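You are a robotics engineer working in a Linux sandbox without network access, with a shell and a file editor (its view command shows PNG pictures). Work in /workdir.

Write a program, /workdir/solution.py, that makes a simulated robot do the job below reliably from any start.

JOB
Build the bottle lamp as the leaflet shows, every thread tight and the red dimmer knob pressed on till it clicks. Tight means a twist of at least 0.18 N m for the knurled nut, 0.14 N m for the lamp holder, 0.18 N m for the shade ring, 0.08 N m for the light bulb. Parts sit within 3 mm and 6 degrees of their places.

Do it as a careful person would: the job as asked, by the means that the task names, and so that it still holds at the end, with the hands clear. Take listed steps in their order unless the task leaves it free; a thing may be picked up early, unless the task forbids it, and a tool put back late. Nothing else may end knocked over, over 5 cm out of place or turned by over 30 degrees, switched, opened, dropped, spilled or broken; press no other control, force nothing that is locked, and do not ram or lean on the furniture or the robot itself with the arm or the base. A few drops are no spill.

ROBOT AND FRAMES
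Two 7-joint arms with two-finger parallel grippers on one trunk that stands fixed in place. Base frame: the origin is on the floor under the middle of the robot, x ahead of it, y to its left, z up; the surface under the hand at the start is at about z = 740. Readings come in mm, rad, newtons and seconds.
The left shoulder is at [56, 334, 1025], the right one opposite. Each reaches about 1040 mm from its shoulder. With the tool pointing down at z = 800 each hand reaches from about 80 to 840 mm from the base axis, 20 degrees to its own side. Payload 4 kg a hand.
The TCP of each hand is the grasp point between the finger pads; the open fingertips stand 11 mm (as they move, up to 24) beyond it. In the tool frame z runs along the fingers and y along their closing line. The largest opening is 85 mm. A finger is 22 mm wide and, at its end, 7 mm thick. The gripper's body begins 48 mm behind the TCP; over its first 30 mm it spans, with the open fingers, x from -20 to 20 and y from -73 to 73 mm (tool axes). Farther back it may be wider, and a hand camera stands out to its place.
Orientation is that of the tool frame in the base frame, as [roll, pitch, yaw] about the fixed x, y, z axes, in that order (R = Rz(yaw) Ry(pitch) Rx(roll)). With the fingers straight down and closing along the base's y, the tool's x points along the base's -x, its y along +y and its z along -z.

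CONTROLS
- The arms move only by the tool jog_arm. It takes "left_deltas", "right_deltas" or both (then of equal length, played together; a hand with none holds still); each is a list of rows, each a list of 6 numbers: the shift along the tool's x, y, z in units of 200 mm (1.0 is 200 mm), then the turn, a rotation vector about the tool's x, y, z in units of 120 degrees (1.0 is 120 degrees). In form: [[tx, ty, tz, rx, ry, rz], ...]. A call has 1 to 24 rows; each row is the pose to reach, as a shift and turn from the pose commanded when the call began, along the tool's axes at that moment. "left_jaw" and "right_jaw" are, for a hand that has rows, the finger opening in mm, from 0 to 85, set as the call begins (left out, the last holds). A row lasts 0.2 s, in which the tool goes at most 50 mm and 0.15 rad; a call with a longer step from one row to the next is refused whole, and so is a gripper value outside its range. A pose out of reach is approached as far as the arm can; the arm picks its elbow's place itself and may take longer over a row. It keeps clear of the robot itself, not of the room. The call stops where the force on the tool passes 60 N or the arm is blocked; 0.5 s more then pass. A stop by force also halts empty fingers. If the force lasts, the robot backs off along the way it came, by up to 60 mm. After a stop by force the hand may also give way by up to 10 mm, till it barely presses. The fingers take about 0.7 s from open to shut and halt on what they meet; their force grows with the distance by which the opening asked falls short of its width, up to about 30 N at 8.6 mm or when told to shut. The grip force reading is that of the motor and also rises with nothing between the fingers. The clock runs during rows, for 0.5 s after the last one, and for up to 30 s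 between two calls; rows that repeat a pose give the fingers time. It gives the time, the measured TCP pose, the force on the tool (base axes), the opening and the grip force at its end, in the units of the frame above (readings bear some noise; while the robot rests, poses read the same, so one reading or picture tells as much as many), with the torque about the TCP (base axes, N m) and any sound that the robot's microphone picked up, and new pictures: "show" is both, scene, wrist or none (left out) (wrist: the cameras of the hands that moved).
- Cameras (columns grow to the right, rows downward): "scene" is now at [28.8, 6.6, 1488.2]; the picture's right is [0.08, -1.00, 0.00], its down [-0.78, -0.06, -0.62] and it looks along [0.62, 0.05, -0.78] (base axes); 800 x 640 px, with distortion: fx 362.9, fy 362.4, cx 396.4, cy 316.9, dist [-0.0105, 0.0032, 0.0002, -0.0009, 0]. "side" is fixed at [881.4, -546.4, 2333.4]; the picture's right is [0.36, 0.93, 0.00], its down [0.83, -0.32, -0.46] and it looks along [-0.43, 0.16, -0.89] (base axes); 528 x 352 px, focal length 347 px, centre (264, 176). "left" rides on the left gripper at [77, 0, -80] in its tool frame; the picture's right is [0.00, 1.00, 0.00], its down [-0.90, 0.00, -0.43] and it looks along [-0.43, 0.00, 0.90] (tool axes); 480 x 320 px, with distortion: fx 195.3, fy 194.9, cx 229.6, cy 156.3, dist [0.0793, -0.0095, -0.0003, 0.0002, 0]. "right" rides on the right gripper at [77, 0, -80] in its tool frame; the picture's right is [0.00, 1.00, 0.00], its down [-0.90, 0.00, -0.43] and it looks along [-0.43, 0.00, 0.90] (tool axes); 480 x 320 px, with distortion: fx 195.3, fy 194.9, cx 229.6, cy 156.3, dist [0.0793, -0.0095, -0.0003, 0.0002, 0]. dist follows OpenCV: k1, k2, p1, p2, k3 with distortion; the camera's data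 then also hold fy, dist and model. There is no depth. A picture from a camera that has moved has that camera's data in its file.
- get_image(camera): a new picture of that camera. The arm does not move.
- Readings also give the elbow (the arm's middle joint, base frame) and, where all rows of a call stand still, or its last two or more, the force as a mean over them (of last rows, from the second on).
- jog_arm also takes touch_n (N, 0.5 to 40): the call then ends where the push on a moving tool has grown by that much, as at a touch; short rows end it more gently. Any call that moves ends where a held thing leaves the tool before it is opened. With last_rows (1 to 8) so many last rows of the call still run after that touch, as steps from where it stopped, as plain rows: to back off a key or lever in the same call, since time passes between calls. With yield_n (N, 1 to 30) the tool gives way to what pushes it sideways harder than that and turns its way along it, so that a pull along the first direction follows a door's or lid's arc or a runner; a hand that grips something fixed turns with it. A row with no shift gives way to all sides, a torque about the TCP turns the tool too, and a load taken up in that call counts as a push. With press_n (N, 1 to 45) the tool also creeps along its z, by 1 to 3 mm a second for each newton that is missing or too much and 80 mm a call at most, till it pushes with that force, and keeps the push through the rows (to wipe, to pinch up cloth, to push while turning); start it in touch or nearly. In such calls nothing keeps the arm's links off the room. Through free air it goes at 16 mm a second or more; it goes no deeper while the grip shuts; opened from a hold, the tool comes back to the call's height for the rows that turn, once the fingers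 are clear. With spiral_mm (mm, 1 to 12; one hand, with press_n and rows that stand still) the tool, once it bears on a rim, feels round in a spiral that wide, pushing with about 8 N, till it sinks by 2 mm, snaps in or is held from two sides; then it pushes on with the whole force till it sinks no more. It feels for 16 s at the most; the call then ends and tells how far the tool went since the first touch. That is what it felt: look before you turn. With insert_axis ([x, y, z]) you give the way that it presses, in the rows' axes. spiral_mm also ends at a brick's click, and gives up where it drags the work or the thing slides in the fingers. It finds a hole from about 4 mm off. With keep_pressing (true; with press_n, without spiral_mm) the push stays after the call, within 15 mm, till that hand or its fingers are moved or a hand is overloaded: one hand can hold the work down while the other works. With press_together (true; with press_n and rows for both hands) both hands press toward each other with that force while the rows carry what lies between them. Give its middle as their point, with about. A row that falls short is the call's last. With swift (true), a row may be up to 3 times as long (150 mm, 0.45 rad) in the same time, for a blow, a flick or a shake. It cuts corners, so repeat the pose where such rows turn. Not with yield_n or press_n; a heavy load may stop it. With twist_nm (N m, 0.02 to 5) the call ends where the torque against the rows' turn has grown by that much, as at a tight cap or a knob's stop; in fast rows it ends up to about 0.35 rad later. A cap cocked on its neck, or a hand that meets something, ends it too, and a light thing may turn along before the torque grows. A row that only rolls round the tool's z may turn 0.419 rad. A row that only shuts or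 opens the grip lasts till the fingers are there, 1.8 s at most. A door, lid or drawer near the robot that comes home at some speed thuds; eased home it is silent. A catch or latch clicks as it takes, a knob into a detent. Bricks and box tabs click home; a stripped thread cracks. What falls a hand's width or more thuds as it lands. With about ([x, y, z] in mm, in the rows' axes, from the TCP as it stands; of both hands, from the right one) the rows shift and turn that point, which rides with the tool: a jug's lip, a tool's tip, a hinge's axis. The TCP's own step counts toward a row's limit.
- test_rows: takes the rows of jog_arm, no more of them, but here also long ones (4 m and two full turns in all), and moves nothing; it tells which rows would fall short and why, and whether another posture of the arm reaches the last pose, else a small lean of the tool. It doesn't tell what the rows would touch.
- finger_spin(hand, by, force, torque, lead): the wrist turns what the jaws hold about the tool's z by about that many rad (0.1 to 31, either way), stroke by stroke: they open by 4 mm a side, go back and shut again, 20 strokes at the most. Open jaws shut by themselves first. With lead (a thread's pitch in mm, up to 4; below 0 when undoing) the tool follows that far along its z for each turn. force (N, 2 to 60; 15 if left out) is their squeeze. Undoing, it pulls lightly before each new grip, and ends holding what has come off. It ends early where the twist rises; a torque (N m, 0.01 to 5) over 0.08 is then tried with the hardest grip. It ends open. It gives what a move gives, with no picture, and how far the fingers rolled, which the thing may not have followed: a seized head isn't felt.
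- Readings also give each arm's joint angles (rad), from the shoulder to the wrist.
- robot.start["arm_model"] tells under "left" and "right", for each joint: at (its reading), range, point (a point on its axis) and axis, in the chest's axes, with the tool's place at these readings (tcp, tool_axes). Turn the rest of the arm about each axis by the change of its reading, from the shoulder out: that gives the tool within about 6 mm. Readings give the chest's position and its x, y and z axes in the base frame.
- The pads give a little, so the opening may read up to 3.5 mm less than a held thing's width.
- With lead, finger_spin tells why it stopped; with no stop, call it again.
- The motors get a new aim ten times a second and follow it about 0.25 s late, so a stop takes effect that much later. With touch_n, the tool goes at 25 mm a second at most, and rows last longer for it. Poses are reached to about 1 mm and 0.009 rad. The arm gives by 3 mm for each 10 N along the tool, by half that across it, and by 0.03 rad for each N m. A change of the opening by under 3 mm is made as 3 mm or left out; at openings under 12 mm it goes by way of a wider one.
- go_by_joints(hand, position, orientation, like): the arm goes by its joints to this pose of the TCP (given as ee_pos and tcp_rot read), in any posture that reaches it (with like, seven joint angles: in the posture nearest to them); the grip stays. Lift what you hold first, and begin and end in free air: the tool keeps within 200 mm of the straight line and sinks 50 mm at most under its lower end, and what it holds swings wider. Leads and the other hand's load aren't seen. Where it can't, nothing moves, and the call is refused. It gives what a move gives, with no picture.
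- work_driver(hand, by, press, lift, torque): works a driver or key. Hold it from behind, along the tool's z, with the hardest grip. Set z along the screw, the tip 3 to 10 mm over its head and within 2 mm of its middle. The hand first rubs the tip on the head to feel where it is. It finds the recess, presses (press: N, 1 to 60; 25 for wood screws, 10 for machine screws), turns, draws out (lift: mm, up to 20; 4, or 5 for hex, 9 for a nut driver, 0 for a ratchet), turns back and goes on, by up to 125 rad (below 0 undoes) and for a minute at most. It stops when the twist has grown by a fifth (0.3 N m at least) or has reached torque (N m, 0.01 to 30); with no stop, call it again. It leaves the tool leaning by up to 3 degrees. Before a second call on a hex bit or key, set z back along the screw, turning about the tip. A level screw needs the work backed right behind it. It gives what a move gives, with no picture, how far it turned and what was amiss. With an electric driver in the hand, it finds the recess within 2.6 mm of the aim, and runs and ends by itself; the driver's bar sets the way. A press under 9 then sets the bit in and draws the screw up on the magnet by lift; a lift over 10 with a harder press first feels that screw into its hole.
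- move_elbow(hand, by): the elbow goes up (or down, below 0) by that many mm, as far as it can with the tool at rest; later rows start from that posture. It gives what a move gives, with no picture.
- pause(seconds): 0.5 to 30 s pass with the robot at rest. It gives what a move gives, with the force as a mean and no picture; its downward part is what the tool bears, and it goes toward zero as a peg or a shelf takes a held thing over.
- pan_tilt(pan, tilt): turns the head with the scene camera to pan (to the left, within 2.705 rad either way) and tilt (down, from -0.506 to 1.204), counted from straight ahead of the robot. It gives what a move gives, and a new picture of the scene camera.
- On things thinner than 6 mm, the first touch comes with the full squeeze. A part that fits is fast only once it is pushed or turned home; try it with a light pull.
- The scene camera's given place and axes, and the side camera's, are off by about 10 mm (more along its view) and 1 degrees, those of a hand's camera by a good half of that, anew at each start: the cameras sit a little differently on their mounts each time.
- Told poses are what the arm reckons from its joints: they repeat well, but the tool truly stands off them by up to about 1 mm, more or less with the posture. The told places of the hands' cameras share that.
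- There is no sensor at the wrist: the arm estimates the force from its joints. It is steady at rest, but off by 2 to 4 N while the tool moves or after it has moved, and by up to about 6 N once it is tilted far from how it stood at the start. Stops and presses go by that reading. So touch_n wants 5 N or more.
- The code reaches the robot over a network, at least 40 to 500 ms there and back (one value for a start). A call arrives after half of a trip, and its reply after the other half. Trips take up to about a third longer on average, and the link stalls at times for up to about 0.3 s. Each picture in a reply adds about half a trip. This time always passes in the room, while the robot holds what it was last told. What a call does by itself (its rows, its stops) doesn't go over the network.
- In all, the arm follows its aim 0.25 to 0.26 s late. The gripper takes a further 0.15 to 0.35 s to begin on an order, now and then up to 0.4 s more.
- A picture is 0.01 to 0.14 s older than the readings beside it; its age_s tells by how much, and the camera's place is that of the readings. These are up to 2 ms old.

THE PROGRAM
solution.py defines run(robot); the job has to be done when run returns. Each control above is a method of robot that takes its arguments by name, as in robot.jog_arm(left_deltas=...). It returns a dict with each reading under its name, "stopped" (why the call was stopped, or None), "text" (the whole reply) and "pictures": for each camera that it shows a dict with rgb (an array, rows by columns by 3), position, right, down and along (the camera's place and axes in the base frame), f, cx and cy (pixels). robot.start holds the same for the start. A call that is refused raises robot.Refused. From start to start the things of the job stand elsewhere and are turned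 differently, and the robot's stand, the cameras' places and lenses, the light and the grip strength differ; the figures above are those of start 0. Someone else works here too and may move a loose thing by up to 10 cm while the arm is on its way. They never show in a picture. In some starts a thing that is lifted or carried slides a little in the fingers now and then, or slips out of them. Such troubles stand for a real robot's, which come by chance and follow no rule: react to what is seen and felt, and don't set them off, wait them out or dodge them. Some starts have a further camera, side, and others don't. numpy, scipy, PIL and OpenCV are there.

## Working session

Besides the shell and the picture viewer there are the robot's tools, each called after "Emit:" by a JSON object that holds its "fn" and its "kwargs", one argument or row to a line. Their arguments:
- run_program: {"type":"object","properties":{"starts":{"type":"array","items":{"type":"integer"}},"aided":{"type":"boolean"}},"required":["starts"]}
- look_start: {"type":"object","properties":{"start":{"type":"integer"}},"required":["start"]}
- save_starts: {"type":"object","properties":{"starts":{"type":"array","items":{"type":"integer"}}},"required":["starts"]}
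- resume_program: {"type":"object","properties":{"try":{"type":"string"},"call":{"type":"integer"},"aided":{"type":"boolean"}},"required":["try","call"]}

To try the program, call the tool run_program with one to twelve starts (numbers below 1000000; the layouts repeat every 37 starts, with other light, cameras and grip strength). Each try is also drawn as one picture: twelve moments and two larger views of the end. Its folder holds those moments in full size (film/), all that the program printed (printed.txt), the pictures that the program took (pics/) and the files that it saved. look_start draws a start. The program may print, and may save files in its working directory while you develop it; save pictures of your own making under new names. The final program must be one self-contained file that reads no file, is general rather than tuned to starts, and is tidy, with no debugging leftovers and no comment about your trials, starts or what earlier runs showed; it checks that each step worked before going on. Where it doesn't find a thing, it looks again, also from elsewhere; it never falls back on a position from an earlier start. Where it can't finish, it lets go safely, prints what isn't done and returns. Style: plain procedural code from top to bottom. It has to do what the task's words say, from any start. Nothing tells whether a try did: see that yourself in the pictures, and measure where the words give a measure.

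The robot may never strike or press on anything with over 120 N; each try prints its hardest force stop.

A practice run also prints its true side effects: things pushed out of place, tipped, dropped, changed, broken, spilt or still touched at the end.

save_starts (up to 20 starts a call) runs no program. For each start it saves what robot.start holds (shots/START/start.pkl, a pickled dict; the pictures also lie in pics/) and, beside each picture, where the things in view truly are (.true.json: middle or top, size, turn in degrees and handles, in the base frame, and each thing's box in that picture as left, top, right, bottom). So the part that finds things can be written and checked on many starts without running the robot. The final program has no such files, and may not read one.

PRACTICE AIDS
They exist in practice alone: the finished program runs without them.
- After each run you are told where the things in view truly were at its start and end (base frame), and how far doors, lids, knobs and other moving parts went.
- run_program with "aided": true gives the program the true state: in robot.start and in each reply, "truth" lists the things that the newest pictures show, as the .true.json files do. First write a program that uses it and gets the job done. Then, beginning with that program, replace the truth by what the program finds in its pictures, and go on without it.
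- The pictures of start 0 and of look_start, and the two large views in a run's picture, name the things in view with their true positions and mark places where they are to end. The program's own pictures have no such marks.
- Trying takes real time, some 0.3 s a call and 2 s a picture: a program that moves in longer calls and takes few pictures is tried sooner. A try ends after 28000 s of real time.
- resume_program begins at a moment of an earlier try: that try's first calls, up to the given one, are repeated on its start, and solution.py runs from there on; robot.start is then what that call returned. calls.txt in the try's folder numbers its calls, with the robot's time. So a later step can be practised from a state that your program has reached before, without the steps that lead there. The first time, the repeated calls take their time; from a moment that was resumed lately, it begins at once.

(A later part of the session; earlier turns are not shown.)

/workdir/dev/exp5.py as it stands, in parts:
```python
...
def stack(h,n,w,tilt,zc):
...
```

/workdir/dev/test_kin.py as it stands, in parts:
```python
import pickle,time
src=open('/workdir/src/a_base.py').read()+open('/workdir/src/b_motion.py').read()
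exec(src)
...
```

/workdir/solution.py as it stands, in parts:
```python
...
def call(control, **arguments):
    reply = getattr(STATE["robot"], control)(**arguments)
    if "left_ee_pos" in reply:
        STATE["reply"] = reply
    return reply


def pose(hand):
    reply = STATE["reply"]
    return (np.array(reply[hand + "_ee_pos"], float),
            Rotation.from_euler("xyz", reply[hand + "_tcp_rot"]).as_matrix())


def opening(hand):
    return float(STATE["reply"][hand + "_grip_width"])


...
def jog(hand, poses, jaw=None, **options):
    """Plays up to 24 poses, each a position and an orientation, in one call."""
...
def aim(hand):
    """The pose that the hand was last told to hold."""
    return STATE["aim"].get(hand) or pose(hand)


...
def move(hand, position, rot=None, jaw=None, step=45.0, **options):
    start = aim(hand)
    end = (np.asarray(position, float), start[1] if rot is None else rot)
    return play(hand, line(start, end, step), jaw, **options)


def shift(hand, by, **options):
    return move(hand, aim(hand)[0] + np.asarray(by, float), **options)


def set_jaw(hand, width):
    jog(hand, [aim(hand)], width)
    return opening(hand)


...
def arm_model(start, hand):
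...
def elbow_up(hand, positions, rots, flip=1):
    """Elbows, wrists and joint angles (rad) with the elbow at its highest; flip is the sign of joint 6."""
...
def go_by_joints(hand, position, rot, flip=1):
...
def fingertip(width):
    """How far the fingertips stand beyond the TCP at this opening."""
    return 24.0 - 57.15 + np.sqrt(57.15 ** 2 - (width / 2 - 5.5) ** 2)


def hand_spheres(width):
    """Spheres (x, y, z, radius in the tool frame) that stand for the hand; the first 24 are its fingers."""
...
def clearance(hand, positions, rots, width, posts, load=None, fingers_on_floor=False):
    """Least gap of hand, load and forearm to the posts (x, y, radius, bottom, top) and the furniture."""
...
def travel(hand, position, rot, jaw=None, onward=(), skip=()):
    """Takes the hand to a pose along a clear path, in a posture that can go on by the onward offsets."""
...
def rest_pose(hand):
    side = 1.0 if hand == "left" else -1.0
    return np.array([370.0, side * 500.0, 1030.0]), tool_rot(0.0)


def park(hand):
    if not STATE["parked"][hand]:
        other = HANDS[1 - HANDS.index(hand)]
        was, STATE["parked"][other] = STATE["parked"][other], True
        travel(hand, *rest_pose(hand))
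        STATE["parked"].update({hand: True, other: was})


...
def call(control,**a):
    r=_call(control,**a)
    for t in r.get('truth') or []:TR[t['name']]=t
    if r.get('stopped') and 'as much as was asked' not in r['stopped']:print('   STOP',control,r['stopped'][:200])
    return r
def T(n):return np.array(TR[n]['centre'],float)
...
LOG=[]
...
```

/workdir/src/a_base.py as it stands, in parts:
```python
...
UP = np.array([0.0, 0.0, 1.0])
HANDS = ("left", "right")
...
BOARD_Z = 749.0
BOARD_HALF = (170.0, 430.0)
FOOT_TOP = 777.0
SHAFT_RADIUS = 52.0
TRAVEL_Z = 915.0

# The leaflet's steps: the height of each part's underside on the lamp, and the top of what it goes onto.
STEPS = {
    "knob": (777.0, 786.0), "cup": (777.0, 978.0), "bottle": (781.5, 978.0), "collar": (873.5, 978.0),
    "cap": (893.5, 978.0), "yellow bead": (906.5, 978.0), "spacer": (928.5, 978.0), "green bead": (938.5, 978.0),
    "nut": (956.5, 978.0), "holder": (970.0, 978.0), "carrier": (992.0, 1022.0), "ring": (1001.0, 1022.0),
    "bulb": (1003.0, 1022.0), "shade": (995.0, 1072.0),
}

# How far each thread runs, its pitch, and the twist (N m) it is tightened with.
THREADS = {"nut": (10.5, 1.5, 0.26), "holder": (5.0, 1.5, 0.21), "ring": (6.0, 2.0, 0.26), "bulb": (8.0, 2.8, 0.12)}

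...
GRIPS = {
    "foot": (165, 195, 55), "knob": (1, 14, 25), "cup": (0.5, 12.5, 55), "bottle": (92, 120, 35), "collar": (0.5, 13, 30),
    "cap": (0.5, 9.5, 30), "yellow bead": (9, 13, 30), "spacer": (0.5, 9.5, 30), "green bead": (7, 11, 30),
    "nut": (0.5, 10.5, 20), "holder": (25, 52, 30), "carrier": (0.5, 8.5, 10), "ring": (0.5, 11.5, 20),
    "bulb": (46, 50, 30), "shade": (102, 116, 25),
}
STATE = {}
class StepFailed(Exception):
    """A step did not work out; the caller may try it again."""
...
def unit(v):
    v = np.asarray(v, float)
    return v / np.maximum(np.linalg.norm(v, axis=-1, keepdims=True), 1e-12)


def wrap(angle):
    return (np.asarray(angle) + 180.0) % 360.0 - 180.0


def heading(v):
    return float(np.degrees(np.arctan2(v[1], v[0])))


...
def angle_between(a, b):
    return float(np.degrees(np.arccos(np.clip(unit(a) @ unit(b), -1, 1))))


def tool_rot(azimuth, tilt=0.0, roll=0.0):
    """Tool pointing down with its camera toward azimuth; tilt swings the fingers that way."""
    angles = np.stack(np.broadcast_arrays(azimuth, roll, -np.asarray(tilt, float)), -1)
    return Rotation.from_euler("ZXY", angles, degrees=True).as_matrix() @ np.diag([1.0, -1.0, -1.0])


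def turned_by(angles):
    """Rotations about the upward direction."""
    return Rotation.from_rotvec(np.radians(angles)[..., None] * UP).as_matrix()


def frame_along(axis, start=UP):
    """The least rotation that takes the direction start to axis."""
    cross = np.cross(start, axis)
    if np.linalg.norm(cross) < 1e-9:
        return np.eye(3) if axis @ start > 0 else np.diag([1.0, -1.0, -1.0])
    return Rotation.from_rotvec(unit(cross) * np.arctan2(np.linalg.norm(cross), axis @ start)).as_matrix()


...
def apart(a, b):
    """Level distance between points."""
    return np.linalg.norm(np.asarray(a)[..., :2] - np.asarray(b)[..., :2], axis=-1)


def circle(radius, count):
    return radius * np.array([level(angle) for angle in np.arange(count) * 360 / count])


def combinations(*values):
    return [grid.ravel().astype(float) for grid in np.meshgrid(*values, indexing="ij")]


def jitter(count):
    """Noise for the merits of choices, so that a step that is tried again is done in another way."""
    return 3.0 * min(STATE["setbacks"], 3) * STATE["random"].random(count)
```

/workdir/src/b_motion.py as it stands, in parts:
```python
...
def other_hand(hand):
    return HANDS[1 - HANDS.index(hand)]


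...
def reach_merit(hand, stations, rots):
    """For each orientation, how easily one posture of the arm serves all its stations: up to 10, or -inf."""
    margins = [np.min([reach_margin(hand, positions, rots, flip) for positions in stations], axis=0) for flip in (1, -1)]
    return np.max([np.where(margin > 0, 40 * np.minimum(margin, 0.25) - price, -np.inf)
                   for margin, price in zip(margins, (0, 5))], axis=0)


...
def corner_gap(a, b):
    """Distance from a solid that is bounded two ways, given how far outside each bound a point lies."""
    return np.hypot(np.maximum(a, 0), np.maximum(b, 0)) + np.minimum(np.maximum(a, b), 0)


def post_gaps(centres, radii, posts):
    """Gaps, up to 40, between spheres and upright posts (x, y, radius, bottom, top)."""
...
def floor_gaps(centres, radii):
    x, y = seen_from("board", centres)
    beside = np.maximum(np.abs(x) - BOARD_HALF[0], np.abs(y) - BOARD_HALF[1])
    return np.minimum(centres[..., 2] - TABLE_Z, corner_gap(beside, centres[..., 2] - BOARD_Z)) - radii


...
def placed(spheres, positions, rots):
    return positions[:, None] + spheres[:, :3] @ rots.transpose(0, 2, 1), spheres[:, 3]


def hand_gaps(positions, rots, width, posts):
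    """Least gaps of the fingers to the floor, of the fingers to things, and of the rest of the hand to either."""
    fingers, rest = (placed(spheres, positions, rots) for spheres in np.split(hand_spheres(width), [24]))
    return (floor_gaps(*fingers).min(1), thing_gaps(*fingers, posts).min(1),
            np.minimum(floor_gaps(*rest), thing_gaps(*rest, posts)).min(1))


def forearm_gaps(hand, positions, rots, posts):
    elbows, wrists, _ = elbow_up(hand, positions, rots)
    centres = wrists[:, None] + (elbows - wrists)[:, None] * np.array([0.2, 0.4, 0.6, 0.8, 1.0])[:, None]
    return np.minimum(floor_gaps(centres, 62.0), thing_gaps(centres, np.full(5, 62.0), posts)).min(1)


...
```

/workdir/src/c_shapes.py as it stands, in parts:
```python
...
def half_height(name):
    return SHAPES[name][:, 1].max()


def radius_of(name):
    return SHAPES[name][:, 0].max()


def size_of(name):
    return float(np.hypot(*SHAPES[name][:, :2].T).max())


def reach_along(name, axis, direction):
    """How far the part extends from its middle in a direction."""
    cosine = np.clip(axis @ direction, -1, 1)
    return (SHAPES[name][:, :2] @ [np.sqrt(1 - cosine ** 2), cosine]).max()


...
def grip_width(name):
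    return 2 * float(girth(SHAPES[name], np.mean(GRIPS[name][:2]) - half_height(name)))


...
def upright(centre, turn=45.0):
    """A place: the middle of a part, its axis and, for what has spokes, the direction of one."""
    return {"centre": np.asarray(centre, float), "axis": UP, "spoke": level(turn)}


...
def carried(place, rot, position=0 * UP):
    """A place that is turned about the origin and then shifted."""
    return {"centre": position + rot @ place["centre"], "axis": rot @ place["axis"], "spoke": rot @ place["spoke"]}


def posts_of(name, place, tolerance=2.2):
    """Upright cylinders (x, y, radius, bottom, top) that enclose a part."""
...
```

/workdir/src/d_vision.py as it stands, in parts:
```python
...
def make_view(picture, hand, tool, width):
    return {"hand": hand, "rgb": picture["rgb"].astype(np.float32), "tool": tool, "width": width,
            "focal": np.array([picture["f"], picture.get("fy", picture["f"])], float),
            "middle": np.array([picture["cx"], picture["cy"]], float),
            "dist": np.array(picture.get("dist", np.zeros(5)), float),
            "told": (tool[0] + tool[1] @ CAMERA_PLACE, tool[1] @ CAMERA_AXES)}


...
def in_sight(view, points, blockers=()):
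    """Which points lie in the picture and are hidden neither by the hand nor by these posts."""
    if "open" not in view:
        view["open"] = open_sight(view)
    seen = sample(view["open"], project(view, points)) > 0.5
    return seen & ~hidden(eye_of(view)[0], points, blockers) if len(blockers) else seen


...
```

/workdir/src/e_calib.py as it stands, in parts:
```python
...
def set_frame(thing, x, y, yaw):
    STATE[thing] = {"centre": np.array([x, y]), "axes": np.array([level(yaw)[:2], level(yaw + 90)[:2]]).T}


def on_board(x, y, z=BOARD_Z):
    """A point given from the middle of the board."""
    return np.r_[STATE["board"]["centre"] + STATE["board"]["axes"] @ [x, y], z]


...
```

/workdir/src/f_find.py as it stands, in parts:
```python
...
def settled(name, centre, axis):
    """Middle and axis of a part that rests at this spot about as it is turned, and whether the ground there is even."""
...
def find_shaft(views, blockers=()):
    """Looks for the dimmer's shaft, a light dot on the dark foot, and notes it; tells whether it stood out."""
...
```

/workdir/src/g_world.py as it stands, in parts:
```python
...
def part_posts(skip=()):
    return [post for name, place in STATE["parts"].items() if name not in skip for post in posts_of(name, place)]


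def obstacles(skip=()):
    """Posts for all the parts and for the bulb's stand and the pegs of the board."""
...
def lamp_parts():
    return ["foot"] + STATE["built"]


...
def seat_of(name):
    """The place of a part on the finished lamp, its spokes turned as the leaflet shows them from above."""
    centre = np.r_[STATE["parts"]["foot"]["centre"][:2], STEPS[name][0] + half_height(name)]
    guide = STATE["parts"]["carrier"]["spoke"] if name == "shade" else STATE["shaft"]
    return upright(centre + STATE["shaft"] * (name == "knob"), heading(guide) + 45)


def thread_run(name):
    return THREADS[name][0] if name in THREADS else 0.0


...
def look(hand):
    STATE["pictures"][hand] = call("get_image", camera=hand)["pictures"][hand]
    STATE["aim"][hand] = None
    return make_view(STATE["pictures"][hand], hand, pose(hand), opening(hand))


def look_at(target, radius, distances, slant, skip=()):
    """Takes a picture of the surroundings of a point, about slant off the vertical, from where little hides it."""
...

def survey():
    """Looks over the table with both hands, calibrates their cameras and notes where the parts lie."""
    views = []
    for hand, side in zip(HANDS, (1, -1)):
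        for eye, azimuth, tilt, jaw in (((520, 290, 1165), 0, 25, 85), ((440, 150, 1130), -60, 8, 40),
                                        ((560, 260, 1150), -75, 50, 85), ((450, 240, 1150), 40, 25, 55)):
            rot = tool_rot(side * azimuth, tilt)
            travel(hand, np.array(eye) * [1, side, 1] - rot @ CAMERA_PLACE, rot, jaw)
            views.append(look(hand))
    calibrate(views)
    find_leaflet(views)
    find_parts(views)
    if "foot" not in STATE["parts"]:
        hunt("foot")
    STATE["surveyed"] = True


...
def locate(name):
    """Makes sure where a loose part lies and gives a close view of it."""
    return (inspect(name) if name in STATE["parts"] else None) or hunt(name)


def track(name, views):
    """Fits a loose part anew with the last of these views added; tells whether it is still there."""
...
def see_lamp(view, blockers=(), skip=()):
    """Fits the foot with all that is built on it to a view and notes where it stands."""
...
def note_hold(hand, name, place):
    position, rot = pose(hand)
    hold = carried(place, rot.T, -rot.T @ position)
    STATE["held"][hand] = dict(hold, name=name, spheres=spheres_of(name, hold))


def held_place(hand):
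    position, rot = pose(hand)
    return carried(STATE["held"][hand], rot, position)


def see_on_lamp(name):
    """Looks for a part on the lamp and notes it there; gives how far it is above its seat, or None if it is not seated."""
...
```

```bash
cd /workdir && cat > src/h_plan.py <<'E'


# ---------------------------------------------------------------- planning

def room(gaps, enough):
    """Merit of gaps: 0 where they are wide enough, and falling steeply once they are closed."""
    return np.minimum(gaps, enough) - enough + 8 * np.minimum(gaps, 0)


def holds(name):
    """Ways to hold a part: the tool's angle to its axis, its middle in the tool frame, and how sure the grip is (0 to 5)."""
    low, high, _ = GRIPS[name]
    width = grip_width(name)
    angles, across, depth = combinations(np.arange(-70, 181, 10), (-6, -3, 0, 3, 6), (2, 3.5, 5, 6.5, 8, 10, 13, 16))
    rots = tool_rot(0, angles)
    spots = np.stack([across, 0 * across, fingertip(width) - depth], 1)
    contact = spots[:, None] + rots[:, None, 2] * np.linspace(-0.5, 0.5, 9)[:, None] * (high - low)
    sure = np.clip(3 - corner_gap(np.abs(contact[..., 0]) - 8, contact[..., 2] - fingertip(width) + 3), 0, 5).mean(1)
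    centres = spots - rots[:, 2] * ((low + high) / 2 - half_height(name))
    hand = placed(hand_spheres(width + 4), -(rots @ centres[..., None])[..., 0], rots)
    gaps = post_gaps(*hand, posts_of(name, upright(0 * UP), 0.3))
    keep = (sure > 1.2) & (gaps[:, :24].min(1) > 1.0) & (gaps[:, 24:].min(1) > 3)
    return angles[keep], centres[keep], sure[keep] - 0.03 * np.abs(across[keep])


def grasps(name):
    """Poses of the tool that hold a loose part with the fingers clear of the floor, with their angles and merits."""
    place = STATE["parts"][name]
    angles, centres, sure = holds(name)
    spheres, rows = hand_spheres(grip_width(name))[:24], []
    for sign in (1, -1) if name in SYMMETRIC else (1,):
        frame = np.array([place["spoke"], np.cross(sign * place["axis"], place["spoke"]), sign * place["axis"]]).T
        for turn in np.arange(45, 360, 90) if name == "carrier" else heading(frame[2]) + np.arange(0, 360, 10):
            rots = frame @ tool_rot(turn, angles)
            positions = place["centre"] - (rots @ centres[..., None])[..., 0]
            usable = (rots[:, 2, 2] < -0.35) & (np.abs(rots[:, 2, 1]) < 0.4) & (floor_gaps(*placed(spheres, positions, rots)).min(1) > 1.2)
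            merits = 4 * (sure - 5) - 0.1 * np.abs(angles - GRIPS[name][2]) - 25 * np.abs(rots[:, 2, 1])
            for angle in np.unique(angles[usable]):
                alike = np.flatnonzero(usable & (angles == angle))
                rows += [(positions[k], rots[k], angle, sign, merits[k]) for k in alike[np.argsort(-merits[alike])[:4]]]
    return [np.array(column) for column in zip(*rows)]


def plan_grasp(name, onward):
    """The best way to pick a part up, or None; onward(hand, name, hold) gives the merit of what is to follow."""
    place, width, posts = STATE["parts"][name], grip_width(name), obstacles([name])
    found = grasps(name)
    if not found:
        return None
    positions, rots, angles, signs, merits = found
    top = place["centre"][2] + reach_along(name, place["axis"], UP)
    lifts = unit(UP - rots[:, :, 1] * rots[:, 2, 1:2]) * np.maximum(top + 36 - positions[:, 2:], 30)
    shut = hand_gaps(positions, rots, width, posts)[1]
    by_jaw = []
    for spare, price in ((16, 0), (8, 3)):
        _, fingers, rest = np.array([hand_gaps(positions + s * lifts, rots, width + spare, posts) for s in (0, 0.5, 1)]).transpose(1, 0, 2)
        by_jaw.append(np.where(np.minimum(fingers[2], rest[2]) > 3, -price, -np.inf)
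                      + 2 * room(np.minimum(fingers.min(0), shut), 4) + room(rest.min(0), 14))
    merits = merits + np.max(by_jaw, axis=0) + jitter(len(merits))
    merits = np.array([merits + reach_merit(hand, [positions, positions + lifts, positions + lifts + 25 * UP], rots) - 10
                       + room(forearm_gaps(hand, positions, rots, posts), 14) for hand in HANDS])
    best, best_merit, tried = None, -120.0, []
    for side, k in zip(*np.unravel_index(np.argsort(-merits, axis=None), merits.shape)):
        if merits[side, k] <= best_merit:
            break
        hold = carried(dict(place, axis=signs[k] * place["axis"]), rots[k].T, -rots[k].T @ positions[k])
        kind = (side, angles[k], round(heading(frame_along(hold["axis"]).T @ hold["spoke"]) % 90 / 10) * (name in SPOKED))
        alike = [centre for other, centre in tried if other == kind]
        if len(alike) < 3 and all(np.linalg.norm(centre - hold["centre"]) > 0.5 for centre in alike):
            tried.append((kind, hold["centre"]))
            merit = merits[side, k] + onward(HANDS[side], name, hold)[0]
            if merit > best_merit:
                best_merit = merit
                best = {"hand": HANDS[side], "hold": hold, "position": positions[k], "rot": rots[k], "lift": lifts[k],
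                        "jaw": width + (16 if by_jaw[0][k] >= by_jaw[1][k] else 8), "merit": merit}
    return best


def plan_placing(hand, name, hold):
    """Merit of putting a part on the lamp as it is held, and the pose of the tool just above the lamp."""
    seat, base = seat_of(name), frame_along(hold["axis"]).T
    turns = np.arange(0, 360, 15)
    rots = turned_by(heading(seat["spoke"]) - heading(base @ hold["spoke"]) + turns) @ base
    down = seat["centre"] + thread_run(name) * UP - rots @ hold["centre"]
    rise = STEPS[name][1] + HOVER - STEPS[name][0] - thread_run(name)
    stations = [down + height * UP for height in np.linspace(0, rise, 3 + int(rise / 25))] + [down - 45 * rots[:, :, 2]]
    merits = reach_merit(hand, stations + [down + (rise + 20) * UP], rots) - 10 - 20 * (name in SPOKED) * (turns % 90 > 0)
    if np.isfinite(merits).any():
        positions, repeated, posts = np.vstack(stations), np.tile(rots, (len(stations), 1, 1)), obstacles([name])
        _, fingers, rest = hand_gaps(positions, repeated, grip_width(name) + 8, posts)
        rest = np.minimum(rest, forearm_gaps(hand, positions, repeated, posts))
        fingers, rest = (gaps.reshape(len(stations), -1).min(0) for gaps in (fingers, rest))
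        merits = merits + 2 * room(fingers, 1) + np.where(rest > 2, room(rest, 12) + 0.03 * (rest - 40), -np.inf) + jitter(len(rots)) / 2
    best = merits.argmax()
    return merits[best], down[best] + rise * UP, rots[best]


def plan_peek(hand, position, rot):
    """The offset from above the lamp at which the camera sees the lamp past the held part."""
    hold = STATE["held"][hand]
    name, last = hold["name"], lamp_parts()[-1]
    top = np.r_[seat_of(name)["centre"][:2], STEPS[name][1]]
    probes = top + circle(9.0, 8)
    if last not in ("foot", "knob"):
        probes = np.vstack([probes, STATE["parts"][last]["centre"] + circle(radius_of(last) + 3, 8)])
    offsets = np.vstack([circle(radius, 12) + lift * UP for radius in (30, 45, 60, 80, 105, 130) for lift in (3, 30)])
    rots, posts = np.tile(rot, (len(offsets), 1, 1)), obstacles()
    view = make_view(STATE["pictures"][hand], hand, (position, rot), opening(hand))
    seen = in_sight(view, probes - offsets[:, None], posts_of(name, carried(hold, rot, position))).mean(1)
    gaps = np.min([clearance(hand, position + share * offsets, rots, opening(hand), posts) for share in (0.35, 0.7, 1)], axis=0)
    merits = 80 * seen - 0.15 * np.linalg.norm(offsets, axis=1) + 2 * room(gaps, 10) + jitter(len(offsets))
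    return offsets[(merits + np.maximum(reach_merit(hand, [position + offsets, position + 0 * offsets], rots), -500)).argmax()]


def plan_spin(position):
    """Merit, hand and orientation for gripping straight from above at a point."""
    rots = tool_rot(np.arange(-180, 180, 15))
    stations = [np.tile(position + height * UP, (len(rots), 1)) for height in (-10, 30)]
    choices = []
    for hand in HANDS:
        merits = reach_merit(hand, stations, rots) - 0.5 * np.abs(elbow_up(hand, stations[0], rots)[2][:, 6]) - STATE["parked"][hand]
        choices.append((merits.max(), hand, rots[merits.argmax()]))
    return max(choices, key=lambda choice: choice[0])


def handy(spot):
    """Whether a lamp on this spot can be screwed together from above."""
    return plan_spin(np.r_[spot[:2], STEPS["shade"][1]])[0] > 2.0


def free_spots(name):
    """The best free spots on the board for a part, and their merits."""
    extent = 83.0 if name == "carrier" else radius_of(name) if name in ("foot", "shade") else size_of(name)
    xs, ys = combinations(*[np.arange(extent + 2 - half, half - extent - 2, 12.0) for half in BOARD_HALF])
    spots, posts = np.array([on_board(x, y) for x, y in zip(xs, ys)]), np.array(obstacles([name]))
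    gaps = (apart(spots[:, None], posts) - posts[:, 2]).min(1) - extent
    shoulders = np.array([apart(spots, STATE["arms"][hand]["shoulder"]) for hand in HANDS])
    merits = np.where(gaps > 6, 0.4 * room(gaps, 45), -np.inf) - 0.05 * np.maximum(shoulders.max(0) - 600, 0) + jitter(len(spots))
    if name == "foot":
        merits -= 0.5 * np.maximum(shoulders.min(0) - 575, 0)
    best = np.argsort(-merits)[:8]
    return spots[best], merits[best] - merits.max()


def plan_setting(hand, name, hold):
    """Merit of setting a part down on a free spot as it is held, upright if that can be, and the pose of the tool there."""
    angle = np.degrees(np.arctan2(hold["axis"][0], -hold["axis"][2]))
    spots, spot_merits = free_spots(name)
    rests = [(tilt, wrap(angle + sign * tilt)) for tilt in LOOKS[name][1] for sign in (1, -1) if (name, tilt) != ("bulb", 0)]
    best, posts = (-np.inf, None, None), obstacles([name])
    for tilt, tool_tilt in set(rests):
        if abs(tool_tilt) < 75:
            which, azimuths = combinations(range(len(spots)), np.arange(-180, 180, 20))
            rots = tool_rot(azimuths, tool_tilt)
            centres = spots[which.astype(int)] + UP * (settled(name, spots[0], rots[0] @ hold["axis"])[0][2] - BOARD_Z)
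            positions = centres - rots @ hold["centre"]
            floor, fingers, rest = hand_gaps(positions, rots, grip_width(name) + 12, posts)
            merits = (spot_merits[which.astype(int)] + reach_merit(hand, [positions, positions + 50 * UP], rots) - 10 - tilt / 6
                      + np.minimum(floor, 0) + room(np.min([fingers, rest, forearm_gaps(hand, positions, rots, posts)], axis=0), 14))
            best = max(best, (merits.max(), positions[merits.argmax()], rots[merits.argmax()]), key=lambda choice: choice[0])
    return best


def plan_passing(giver, name, hold):
    """Merit of passing a part, held by its lower end, to the other hand, and the poses of both hands as they meet."""
    if hold["axis"][2] < 0.99:
        return -np.inf, None, None
    taker, posts, side = other_hand(giver), obstacles([name]), 1.0 if giver == "left" else -1.0
    x, y, z, swing, roll, quarter = combinations((380, 460), (-130, 0, 130), (1000, 1130), (-25, 0, 25), range(-180, 180, 45), (-90, 90))
    centres, azimuths = np.stack([x, y, z], 1), swing - 90 * side
    giving = tool_rot(azimuths, 90) @ turned_by(roll)
    taking = giving @ np.diag([1.0, -1.0, -1.0]) @ turned_by(quarter)
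    low, high, _ = GRIPS[name]
    reach = fingertip(grip_width(name)) + max(low, min((low + high) / 2 - 10, high - 20)) - half_height(name)
    poses = [(giver, centres - giving @ hold["centre"], giving), (taker, centres - reach * taking[:, :, 2], taking)]
    merits = jitter(len(centres))
    for hand, positions, rots in poses:
        stations = [positions - back * rots[:, :, 2] for back in (0, 110)]
        gaps = np.min([hand_gaps(station, rots, 85, posts) for station in stations], axis=(0, 1))
        gaps = np.min([gaps, forearm_gaps(hand, positions, rots, posts), post_gaps(centres, np.full(len(centres), 85.0), posts)], axis=0)
        merits = merits + reach_merit(hand, stations, rots) - 10 + room(gaps, 25)
    best = merits.argmax()
    return merits[best], *[(positions[best], rots[best]) for _, positions, rots in poses]
E
cat > src/i_steps.py <<'E'


# ---------------------------------------------------------------- handling

def settle(hand, position, rot):
    """Moves straight to a pose and takes out what is left of the error."""
    move(hand, position, rot, step=25.0)
    STATE["aim"][hand] = None
    if not STATE["reply"]["stopped"] and np.linalg.norm(pose(hand)[0] - position) > 0.4:
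        move(hand, position, rot)
    if np.linalg.norm(pose(hand)[0] - position) > 3:
        raise StepFailed("the %s hand does not get to its pose" % hand)


def reach_down(hand, position, rot):
    """Lowers the open fingers round a part, and goes back if they meet something."""
    above = aim(hand)
    for _ in range(2):
        move(hand, position, rot, step=8.0, touch_n=8.0)
        if np.linalg.norm(pose(hand)[0] - position) < 2.5:
            return
    move(hand, *above)
    raise StepFailed("the fingers met something on their way down")


def grip(hand, name, place):
    """Shuts the fingers on a part and checks by their opening that they hold it."""
    jaw = opening(hand)
    if abs(set_jaw(hand, 0) - grip_width(name)) > 2.6:
        set_jaw(hand, jaw)
        return False
    position, rot = pose(hand)
    side = rot[:, 1]
    square = frame_along(unit(place["axis"] - side * (side @ place["axis"])), place["axis"])
    centre = place["centre"] - side * (side @ (place["centre"] - position))
    note_hold(hand, name, {"centre": centre, "axis": square @ place["axis"], "spoke": square @ place["spoke"]})
    STATE["parts"].pop(name, None)
    return True


def pick(name, views, onward, least=-120.0):
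    """Picks a loose part up in a way that suits what is to follow; gives the hand, or None if there is no such way."""
    for _ in range(3):
        grasp = plan_grasp(name, onward)
        if grasp is None or grasp["merit"] < least:
            return None
        hand, before = grasp["hand"], STATE["parts"][name]
        travel(hand, grasp["position"] + grasp["lift"], grasp["rot"], grasp["jaw"], [-grasp["lift"]])
        views = views[-2:] + [look(hand)]
        if not track(name, views):
            raise StepFailed("it is no longer where it was")
        after = STATE["parts"][name]
        axis = after["axis"] * np.sign(after["axis"] @ before["axis"])
        change = after["centre"] - before["centre"]
        if np.linalg.norm(change) < 4 and abs(change[2]) < 1.2 and angle_between(axis, before["axis"]) < 5:
            break
    rot = frame_along(axis, before["axis"]) @ grasp["rot"]
    position = after["centre"] - rot @ grasp["hold"]["centre"]
    settle(hand, position + grasp["lift"], rot)
    reach_down(hand, position, rot)
    lift = grasp["lift"]
    if not grip(hand, name, carried(grasp["hold"], rot, position)):
        shift(hand, lift)
        raise StepFailed("the fingers did not shut on it")
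    if name != "foot" and apart(after["centre"], seat_of(name)["centre"]) < 20:
        lift = UP * max(lift[2], STEPS[name][1] + HOVER - underside(hand))
    shift(hand, lift, step=20.0)
    return hand


def underside(hand):
    return held_place(hand)["centre"][2] - half_height(STATE["held"][hand]["name"])


def release(hand, back=45.0):
    """Opens the fingers a little and draws them back from the part."""
    place = held_place(hand)
    name = STATE["held"].pop(hand)["name"]
    STATE["parts"][name] = place
    set_jaw(hand, grip_width(name) + 10)
    shift(hand, -back * aim(hand)[1][:, 2], step=25.0)


def set_down(hand):
    """Puts the held part on a free spot of the board."""
    name = STATE["held"][hand]["name"]
    merit, position, rot = plan_setting(hand, name, STATE["held"][hand])
    if not np.isfinite(merit):
        raise StepFailed("there is no free spot for it")
    travel(hand, position + 30 * UP, rot, onward=[-30 * UP])
    move(hand, position - 5 * UP, rot, step=4.0, touch_n=10.0 if name == "foot" else 6.0)
    release(hand)


def pass_over(giver):
    """Passes the held part to the other hand, which then has it by its other end; gives that hand."""
    taker, name = other_hand(giver), STATE["held"][giver]["name"]
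    merit, giving, (position, rot) = plan_passing(giver, name, dict(STATE["held"][giver], axis=UP))
    if not np.isfinite(merit):
        raise StepFailed("the hands cannot meet")
    travel(giver, *giving, onward=[-110 * giving[1][:, 2]])
    see_hold(look(giver))
    position = position + held_place(giver)["centre"] - position - rot @ (rot.T @ (giving[0] - position))
    STATE["parked"][giver] = True
    try:
        travel(taker, position - 110 * rot[:, 2], rot, grip_width(name) + 20, [110 * rot[:, 2]])
        settle(taker, position - 35 * rot[:, 2], rot)
        reach_down(taker, position, rot)
        if not grip(taker, name, held_place(giver)):
            raise StepFailed("the other hand did not get hold of it")
        release(giver, 110.0)
        del STATE["parts"][name]
    finally:
        if giver in STATE["held"] and not STATE["parked"][taker]:
            move(taker, position - 110 * rot[:, 2], rot)
        STATE["parked"][giver] = False
    return taker


def fetch(name):
    """Picks a part up so that it can go onto the lamp, turning it over or moving it to a free spot first if need be."""
    for _ in range(3):
        views = [locate(name)]
        hand = pick(name, views, plan_placing, -60.0)
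        if hand:
            return hand
        flipped = name not in SYMMETRIC and STATE["parts"][name]["axis"][2] < -0.8
        hand = pick(name, views, plan_passing) if flipped else None
        hand = pass_over(hand) if hand else pick(name, views, plan_setting)
        if not hand:
            break
        set_down(hand)
    raise StepFailed("there is no way to pick it up")


# ---------------------------------------------------------------- building

def press_down(hand, push, **options):
    jog(hand, [aim(hand)] * 3, press_n=push, insert_axis=(aim(hand)[1].T @ -UP).tolist(), **options)


def lower_part(hand, name):
    """Slides the held part down to its seat or the start of its thread; tells whether it got there."""
    goal = STEPS[name][0] + thread_run(name)
    for attempt in range(4):
        before = underside(hand)
        shift(hand, (goal - 3 - before) * UP, step=5.0, touch_n=6.0)
        if underside(hand) < goal + (2.3 if attempt else 1.5):
            return True
        if attempt < 3 and (underside(hand) > STEPS[name][1] - 3 or before - underside(hand) < 2):
            press_down(hand, 8.0, spiral_mm=4.0)
    return False


def press_knob(hand):
    """Presses the held knob onto its shaft, harder each time, until it clicks."""
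    STATE["clicked"] = False
    shift(hand, (FOOT_TOP - 1 - underside(hand)) * UP, step=3.0, touch_n=6.0)
    if not STATE["clicked"]:
        press_down(hand, 20.0, spiral_mm=4.0)
    for push in (32.0, 45.0):
        if not STATE["clicked"] and underside(hand) < STEPS["knob"][1] - 2:
            press_down(hand, push)
    return STATE["clicked"]


def line_up(hand):
    """Brings the held part upright just above its place on the lamp, going by a picture of both."""
    name = STATE["held"][hand]["name"]
    for _ in range(3):
        merit, position, rot = plan_placing(hand, name, STATE["held"][hand])
        if not np.isfinite(merit):
            raise StepFailed("it cannot go onto the lamp as it is held")
        offset = plan_peek(hand, position, rot)
        stroke = (STEPS[name][1] + HOVER - STEPS[name][0]) * UP
        travel(hand, position + offset, rot, onward=[-offset, -offset - stroke / 2, -offset - stroke])
        view = look(hand)
        place = see_hold(view)
        see_lamp(view, posts_of(name, place))
        if name == "knob" and not find_shaft([view], posts_of(name, place)):
            raise StepFailed("its shaft is not to be seen")
        if angle_between(place["axis"], UP) < 6:
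            break
    rot = frame_along(UP, place["axis"]) @ pose(hand)[1]
    centre = np.r_[seat_of(name)["centre"][:2], STEPS[name][1] + HOVER + half_height(name)]
    settle(hand, centre - rot @ STATE["held"][hand]["centre"], rot)


def put_on(name):
    """Takes a part from the table to its seat on the lamp."""
    hand = fetch(name)
    for _ in range(3):
        line_up(hand)
        above = aim(hand)
        if press_knob(hand) if name == "knob" else lower_part(hand, name):
            release(hand)
            return
        move(hand, *above, step=15.0)
    raise StepFailed("it does not go down to its seat")


def screw_down(name):
    """Grips a threaded part from above and turns it until the twist tells that it is tight."""
    run, pitch, twist, tips = THREADS[name]
    height = STATE["parts"][name]["centre"][2] - half_height(name) + tips + fingertip(grip_width(name))
    position = np.r_[seat_of(name)["centre"][:2], height]
    merit, hand, rot = plan_spin(position)
    if not np.isfinite(merit):
        raise StepFailed("no hand gets above it")
    travel(hand, position + 30 * UP, rot, grip_width(name) + 16, [-30 * UP])
    see_lamp(look(hand))
    position[:2] = seat_of(name)["centre"][:2]
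    settle(hand, position + 30 * UP, rot)
    reach_down(hand, position, rot)
    tight = False
    for _ in range(2 + int(run / pitch / 2)):
        stopped = call("finger_spin", hand=hand, by=12.5, lead=pitch, torque=twist)["stopped"]
        tight = "twist" in (stopped or "")
        if stopped:
            break
    STATE["aim"][hand] = None
    shift(hand, (position[2] + 30 - pose(hand)[0][2]) * UP, jaw=grip_width(name) + 16, step=20.0)
    return tight


def fit_part(name):
    """One step of the leaflet: puts a part on, checks that it sits, and tightens it if it has a thread."""
    place = STATE["parts"].get(name)
    last = place["centre"] if place else STATE["lost at"].get(name)
    nearby = last is not None and apart(last, seat_of(name)["centre"]) < (20 if place else 60)
    if name == "knob" or not nearby or see_on_lamp(name) is None:
        put_on(name)
        if see_on_lamp(name) is None:
            raise StepFailed("it does not sit right on the lamp")
    if name in THREADS:
        tight, rise = screw_down(name), see_on_lamp(name)
        if rise is None or rise > 2.0 or not tight:
            raise StepFailed("it is not screwed home yet")


def ready_foot(name):
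    """The leaflet's first step: sees that the foot stands within reach, and finds its dimmer shaft."""
    view = locate(name)
    if not handy(STATE["parts"][name]["centre"]):
        hand = pick(name, [view], plan_setting)
        if not hand:
            raise StepFailed("there is no way to move it within reach")
        set_down(hand)
        view = locate(name)
    top = np.r_[STATE["parts"][name]["centre"][:2], FOOT_TOP]
    if not handy(top) or not find_shaft([view, look_at(top, SHAFT_RADIUS, (280, 340), 15)], part_posts([name])):
        raise StepFailed("it is out of reach, or its shaft is not to be seen")


# ---------------------------------------------------------------- the job

def free_hands():
    """Sets down what the hands hold, and opens fingers that have shut on nothing or on the rod."""
    for hand in HANDS:
        if hand not in STATE["held"] and opening(hand) < 14:
            set_jaw(hand, 30)
    for hand in list(STATE["held"]):
        set_down(hand)


def persist(step, name):
    """Tries a step until it has worked; tells whether it has."""
    for STATE["setbacks"] in range(8):
        try:
            free_hands()
            if STATE["lamp unsure"]:
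                locate("foot")
                STATE["lamp unsure"] = False
            step(name)
            return True
        except (StepFailed, STATE["robot"].Refused) as trouble:
            print("%s: %s" % (name, trouble))
    return False


def leave_start():
    """Lifts both hands and takes them out to their sides, elbows up."""
    for hand in HANDS:
        move(hand, np.maximum(pose(hand)[0], [0, -2000, 1085]))
        STATE["parked"][hand] = go_by_joints(hand, rest_pose(hand)[0] + 25 * UP, rest_pose(hand)[1])


def withdraw(_):
    for hand in HANDS:
        if not STATE["parked"][hand]:
            park(hand)


def run(robot):
    STATE.clear()
    STATE.update({"robot": robot, "reply": robot.start, "arms": {hand: arm_model(robot.start, hand) for hand in HANDS},
                  "aim": {}, "parked": dict.fromkeys(HANDS, False), "held": {}, "clicked": False,
                  "mounts": {}, "wood": {}, "pictures": {}, "parts": {}, "built": [], "fallen": set(), "lost at": {},
                  "surveyed": False, "lamp unsure": False, "setbacks": 0, "random": np.random.default_rng(1)})
    set_frame("board", 600.0, 0.0, 0.0)
    set_frame("leaflet", 2000.0, 0.0, 0.0)
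    leave_start()
    steps = [(survey, "survey"), (ready_foot, "foot")] + [(fit_part, name) for name in STEPS]
    while steps and persist(*steps[0]):
        steps.pop(0)
    persist(withdraw, "hands")
    print("Not done: " + ", ".join(name for _, name in steps) if steps else "The lamp is built.")
E
python3 - <<'E'
p='/workdir/src/a_base.py';s=open(p).read()
s=s.replace('TRAVEL_Z = 915.0\n','TRAVEL_Z = 915.0\nHOVER = 12.0\n')
s=s.replace('''# How far each thread runs, its pitch, and the twist (N m) it is tightened with.
THREADS = {"nut": (10.5, 1.5, 0.26), "holder": (5.0, 1.5, 0.21), "ring": (6.0, 2.0, 0.26), "bulb": (8.0, 2.8, 0.12)}''',
'''# How far each thread runs, its pitch, the twist (N m) for it, and how high above the part's underside the fingertips go.
THREADS = {"nut": (10.5, 1.5, 0.26, 2.5), "holder": (5.0, 1.5, 0.21, 27.0), "ring": (6.0, 2.0, 0.26, 2.5),
           "bulb": (8.0, 2.5, 0.12, 35.0)}''')
open(p,'w').write(s)
p='/workdir/src/g_world.py';s=open(p).read()
s=s.replace('def survey():','def survey(_):')
open(p,'w').write(s)
p='/workdir/src/i_steps.py';s=open(p).read()
s=s.replace('''    see_hold(look(giver))
    position = position + held_place(giver)["centre"] - position - rot @ (rot.T @ (giving[0] - position))
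''','''    planned = giving[0] + giving[1] @ STATE["held"][giver]["centre"]
    position = position + see_hold(look(giver))["centre"] - planned
''')
open(p,'w').write(s)
E
cat > dev/spy.py <<'E'


# ======================================================== development only
import pickle,time,traceback,copy
np.set_printoptions(precision=1,suppress=True,linewidth=190)
NAMES={'foot':'lamp foot','knob':'dimmer knob','cup':'brass foot cup','bottle':'drilled bottle','collar':'twine collar','cap':'brass neck cap','yellow bead':'yellow wooden bead','spacer':'white spacer','green bead':'green wooden bead','nut':'knurled nut','holder':'lamp holder','carrier':'shade carrier','ring':'shade ring','bulb':'light bulb','shade':'lamp shade'}
TR={};LOG=[];DET=open('detail.txt','w');CTX=[]
def say(*a):print('%6.0f'%STATE['reply']['time'],*a,file=DET,flush=True)
def tool_angles(rot):
    a,r,p=Rotation.from_matrix(rot@np.diag([1.,-1,-1])).as_euler('ZXY',degrees=True);return np.array([a,-p,r]).round()
def err(n,pl):
    t=TR.get(NAMES[n])
    if t is None or pl is None:return '?'
    c=np.array(t['centre'],float)
    if n=='carrier':c[2]-=2.2
    tilt=angle_between(pl['axis'],UP)
    dt=min(tilt,180-tilt)-min(t['tilt'],180-t['tilt']) if n in SYMMETRIC else tilt-t['tilt']
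    d=pl['centre']-c
    return 'err %s tilt %.0f(%.0f)%s'%(d,tilt,t['tilt'],' !!' if np.hypot(*d[:2])>2.2 or abs(d[2])>2.5 or abs(dt)>5 else '')
class Tap:
    def __init__(s,r):s.r=r;s.start=r.start;s.Refused=r.Refused
    def __getattr__(s,n):
        def f(**a):
            r=getattr(s.r,n)(**a)
            for t in r.get('truth') or []:TR[t['name']]=dict(t,time=r.get('time'))
            ex=[l for l in r['text'].split('\n') if l.startswith(('heard','fingers rolled','the left tool went','the right tool went'))]
            if r.get('stopped') or ex or 'press_n' in a:
                h=a.get('hand') or ('left' if 'left_deltas' in a else 'right')
                say('     ',n,{k:v for k,v in a.items() if k in('press_n','touch_n','spiral_mm')},(r.get('stopped') or '')[:95].split(';')[0],ex,r.get(h+'_ee_pos'),'F',r.get(h+'_contact_force'),'w',r.get(h+'_grip_width'))
            return r
        return f
def spy(name,after):
    fn=globals()[name]
    def w(*a,**k):
        CTX.append(name);t0=time.process_time()
        try:r=fn(*a,**k)
        finally:CTX.pop()
        try:
            m=after(r,*a)
            if m is not None:say('  '*len(CTX),name,m,'(%.1fs)'%(time.process_time()-t0) if time.process_time()-t0>4 else '')
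        except Exception as e:say('spy',name,repr(e))
        return r
    globals()[name]=w
def _look(v,h):
    keep={k:copy.deepcopy(STATE.get(k)) for k in('parts','built','held','fallen','mounts','wood','board','leaflet','shaft','lost at')}
    LOG.append(dict(ctx=list(CTX),cam=h,pic=STATE['pictures'][h],pose=v['tool'],w=v['width'],time=STATE['reply']['time'],all=dict(TR),state=keep,step=STATE.get('step')))
    return '#%d %s %s %s'%(len(LOG)-1,h[0],v['tool'][0].round(),tool_angles(v['tool'][1]))
def sc(n):
    p=STATE['parts'].get(n);return '%s score %.2f %s'%(n,p.get('score',-1),err(n,p)) if p else n+' none'
spy('look',_look)
spy('find_parts',lambda r,v:'\n'+'\n'.join('            '+sc(n) for n in LOOKS))
spy('inspect',lambda r,n:sc(n))
spy('track',lambda r,n,v:'%s %s'%(r,sc(n)))
spy('plan_grasp',lambda g,n,o:'%s %s'%(o.__name__,g and '%s merit %.1f phi %.0f tool %s jaw %.0f'%(g['hand'],g['merit'],np.degrees(np.arctan2(g['hold']['axis'][0],-g['hold']['axis'][2])),tool_angles(g['rot']),g['jaw'])))
spy('grip',lambda r,h,n,p:'%s w %.1f'%(r,opening(h)))
_see_hold=see_hold
def see_hold(v):
    g=held_place(v['hand']);n=STATE['held'][v['hand']]['name'];p=_see_hold(v)
    say('  '*len(CTX),'see_hold',n,'moved',v['tool'][1].T@(p['centre']-g['centre']),'%.1f deg'%angle_between(p['axis'],g['axis']),err(n,p));return p
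spy('see_lamp',lambda r,*a:err('foot',STATE['parts']['foot']))
spy('find_shaft',lambda r,*a:'%s %s %s'%(r,r and '%.1f at %.0f'%(np.linalg.norm(STATE['shaft']),heading(STATE['shaft'])),'lamp foot' in TR and wrap(TR['lamp foot']['yaw']-90)))
spy('see_on_lamp',lambda r,n:'rise %s %s true %s'%(r if r is None else round(r,1),sc(n),TR.get(NAMES[n],{}).get('foot_top_z')))
spy('lower_part',lambda r,h,n:'%s underside %.1f'%(r,underside(h)))
spy('press_knob',lambda r,h:'%s underside %.1f'%(r,underside(h)))
spy('screw_down',lambda r,n:r)
spy('hunt',lambda r,n:n)
spy('set_down',lambda r,h:h)
spy('pass_over',lambda r,h:h)
spy('look_at',lambda *a:None)
spy('line_up',lambda *a:None)
spy('pick',lambda *a:None)
_persist=persist
def persist(step,name):
    def s(n):
        STATE['step']=n;say('STEP',n,STATE['setbacks'])
        try:return step(n)
        except (StepFailed,STATE['robot'].Refused) as e:say('FAILED',n,e,[f.name for f in traceback.extract_tb(e.__traceback__) if f.name not in('w','s')]);raise
    return _persist(s,name)
_run=run
def run(robot):
    for t in robot.start.get('truth') or []:TR[t['name']]=t
    try:_run(Tap(robot))
    except Exception:print(traceback.format_exc()[-1500:]);say(traceback.format_exc())
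    finally:
        print('robot time %.0f, cpu %.0f'%(STATE['reply']['time'],time.process_time()));pickle.dump(LOG,open('log.pkl','wb'))
E
cat > mk.sh <<'E'
#!/bin/bash
# ./mk.sh            -> final program;   ./mk.sh dev/spy.py [more] -> with development additions
cat src/[a-z]_*.py "$@" > solution.py && python3 -c "compile(open('solution.py').read(),'solution.py','exec')"
E
./mk.sh dev/spy.py; python3 -m pyflakes solution.py 2>&1 | head
```

```text
python3.13: No module named pyflakes
```

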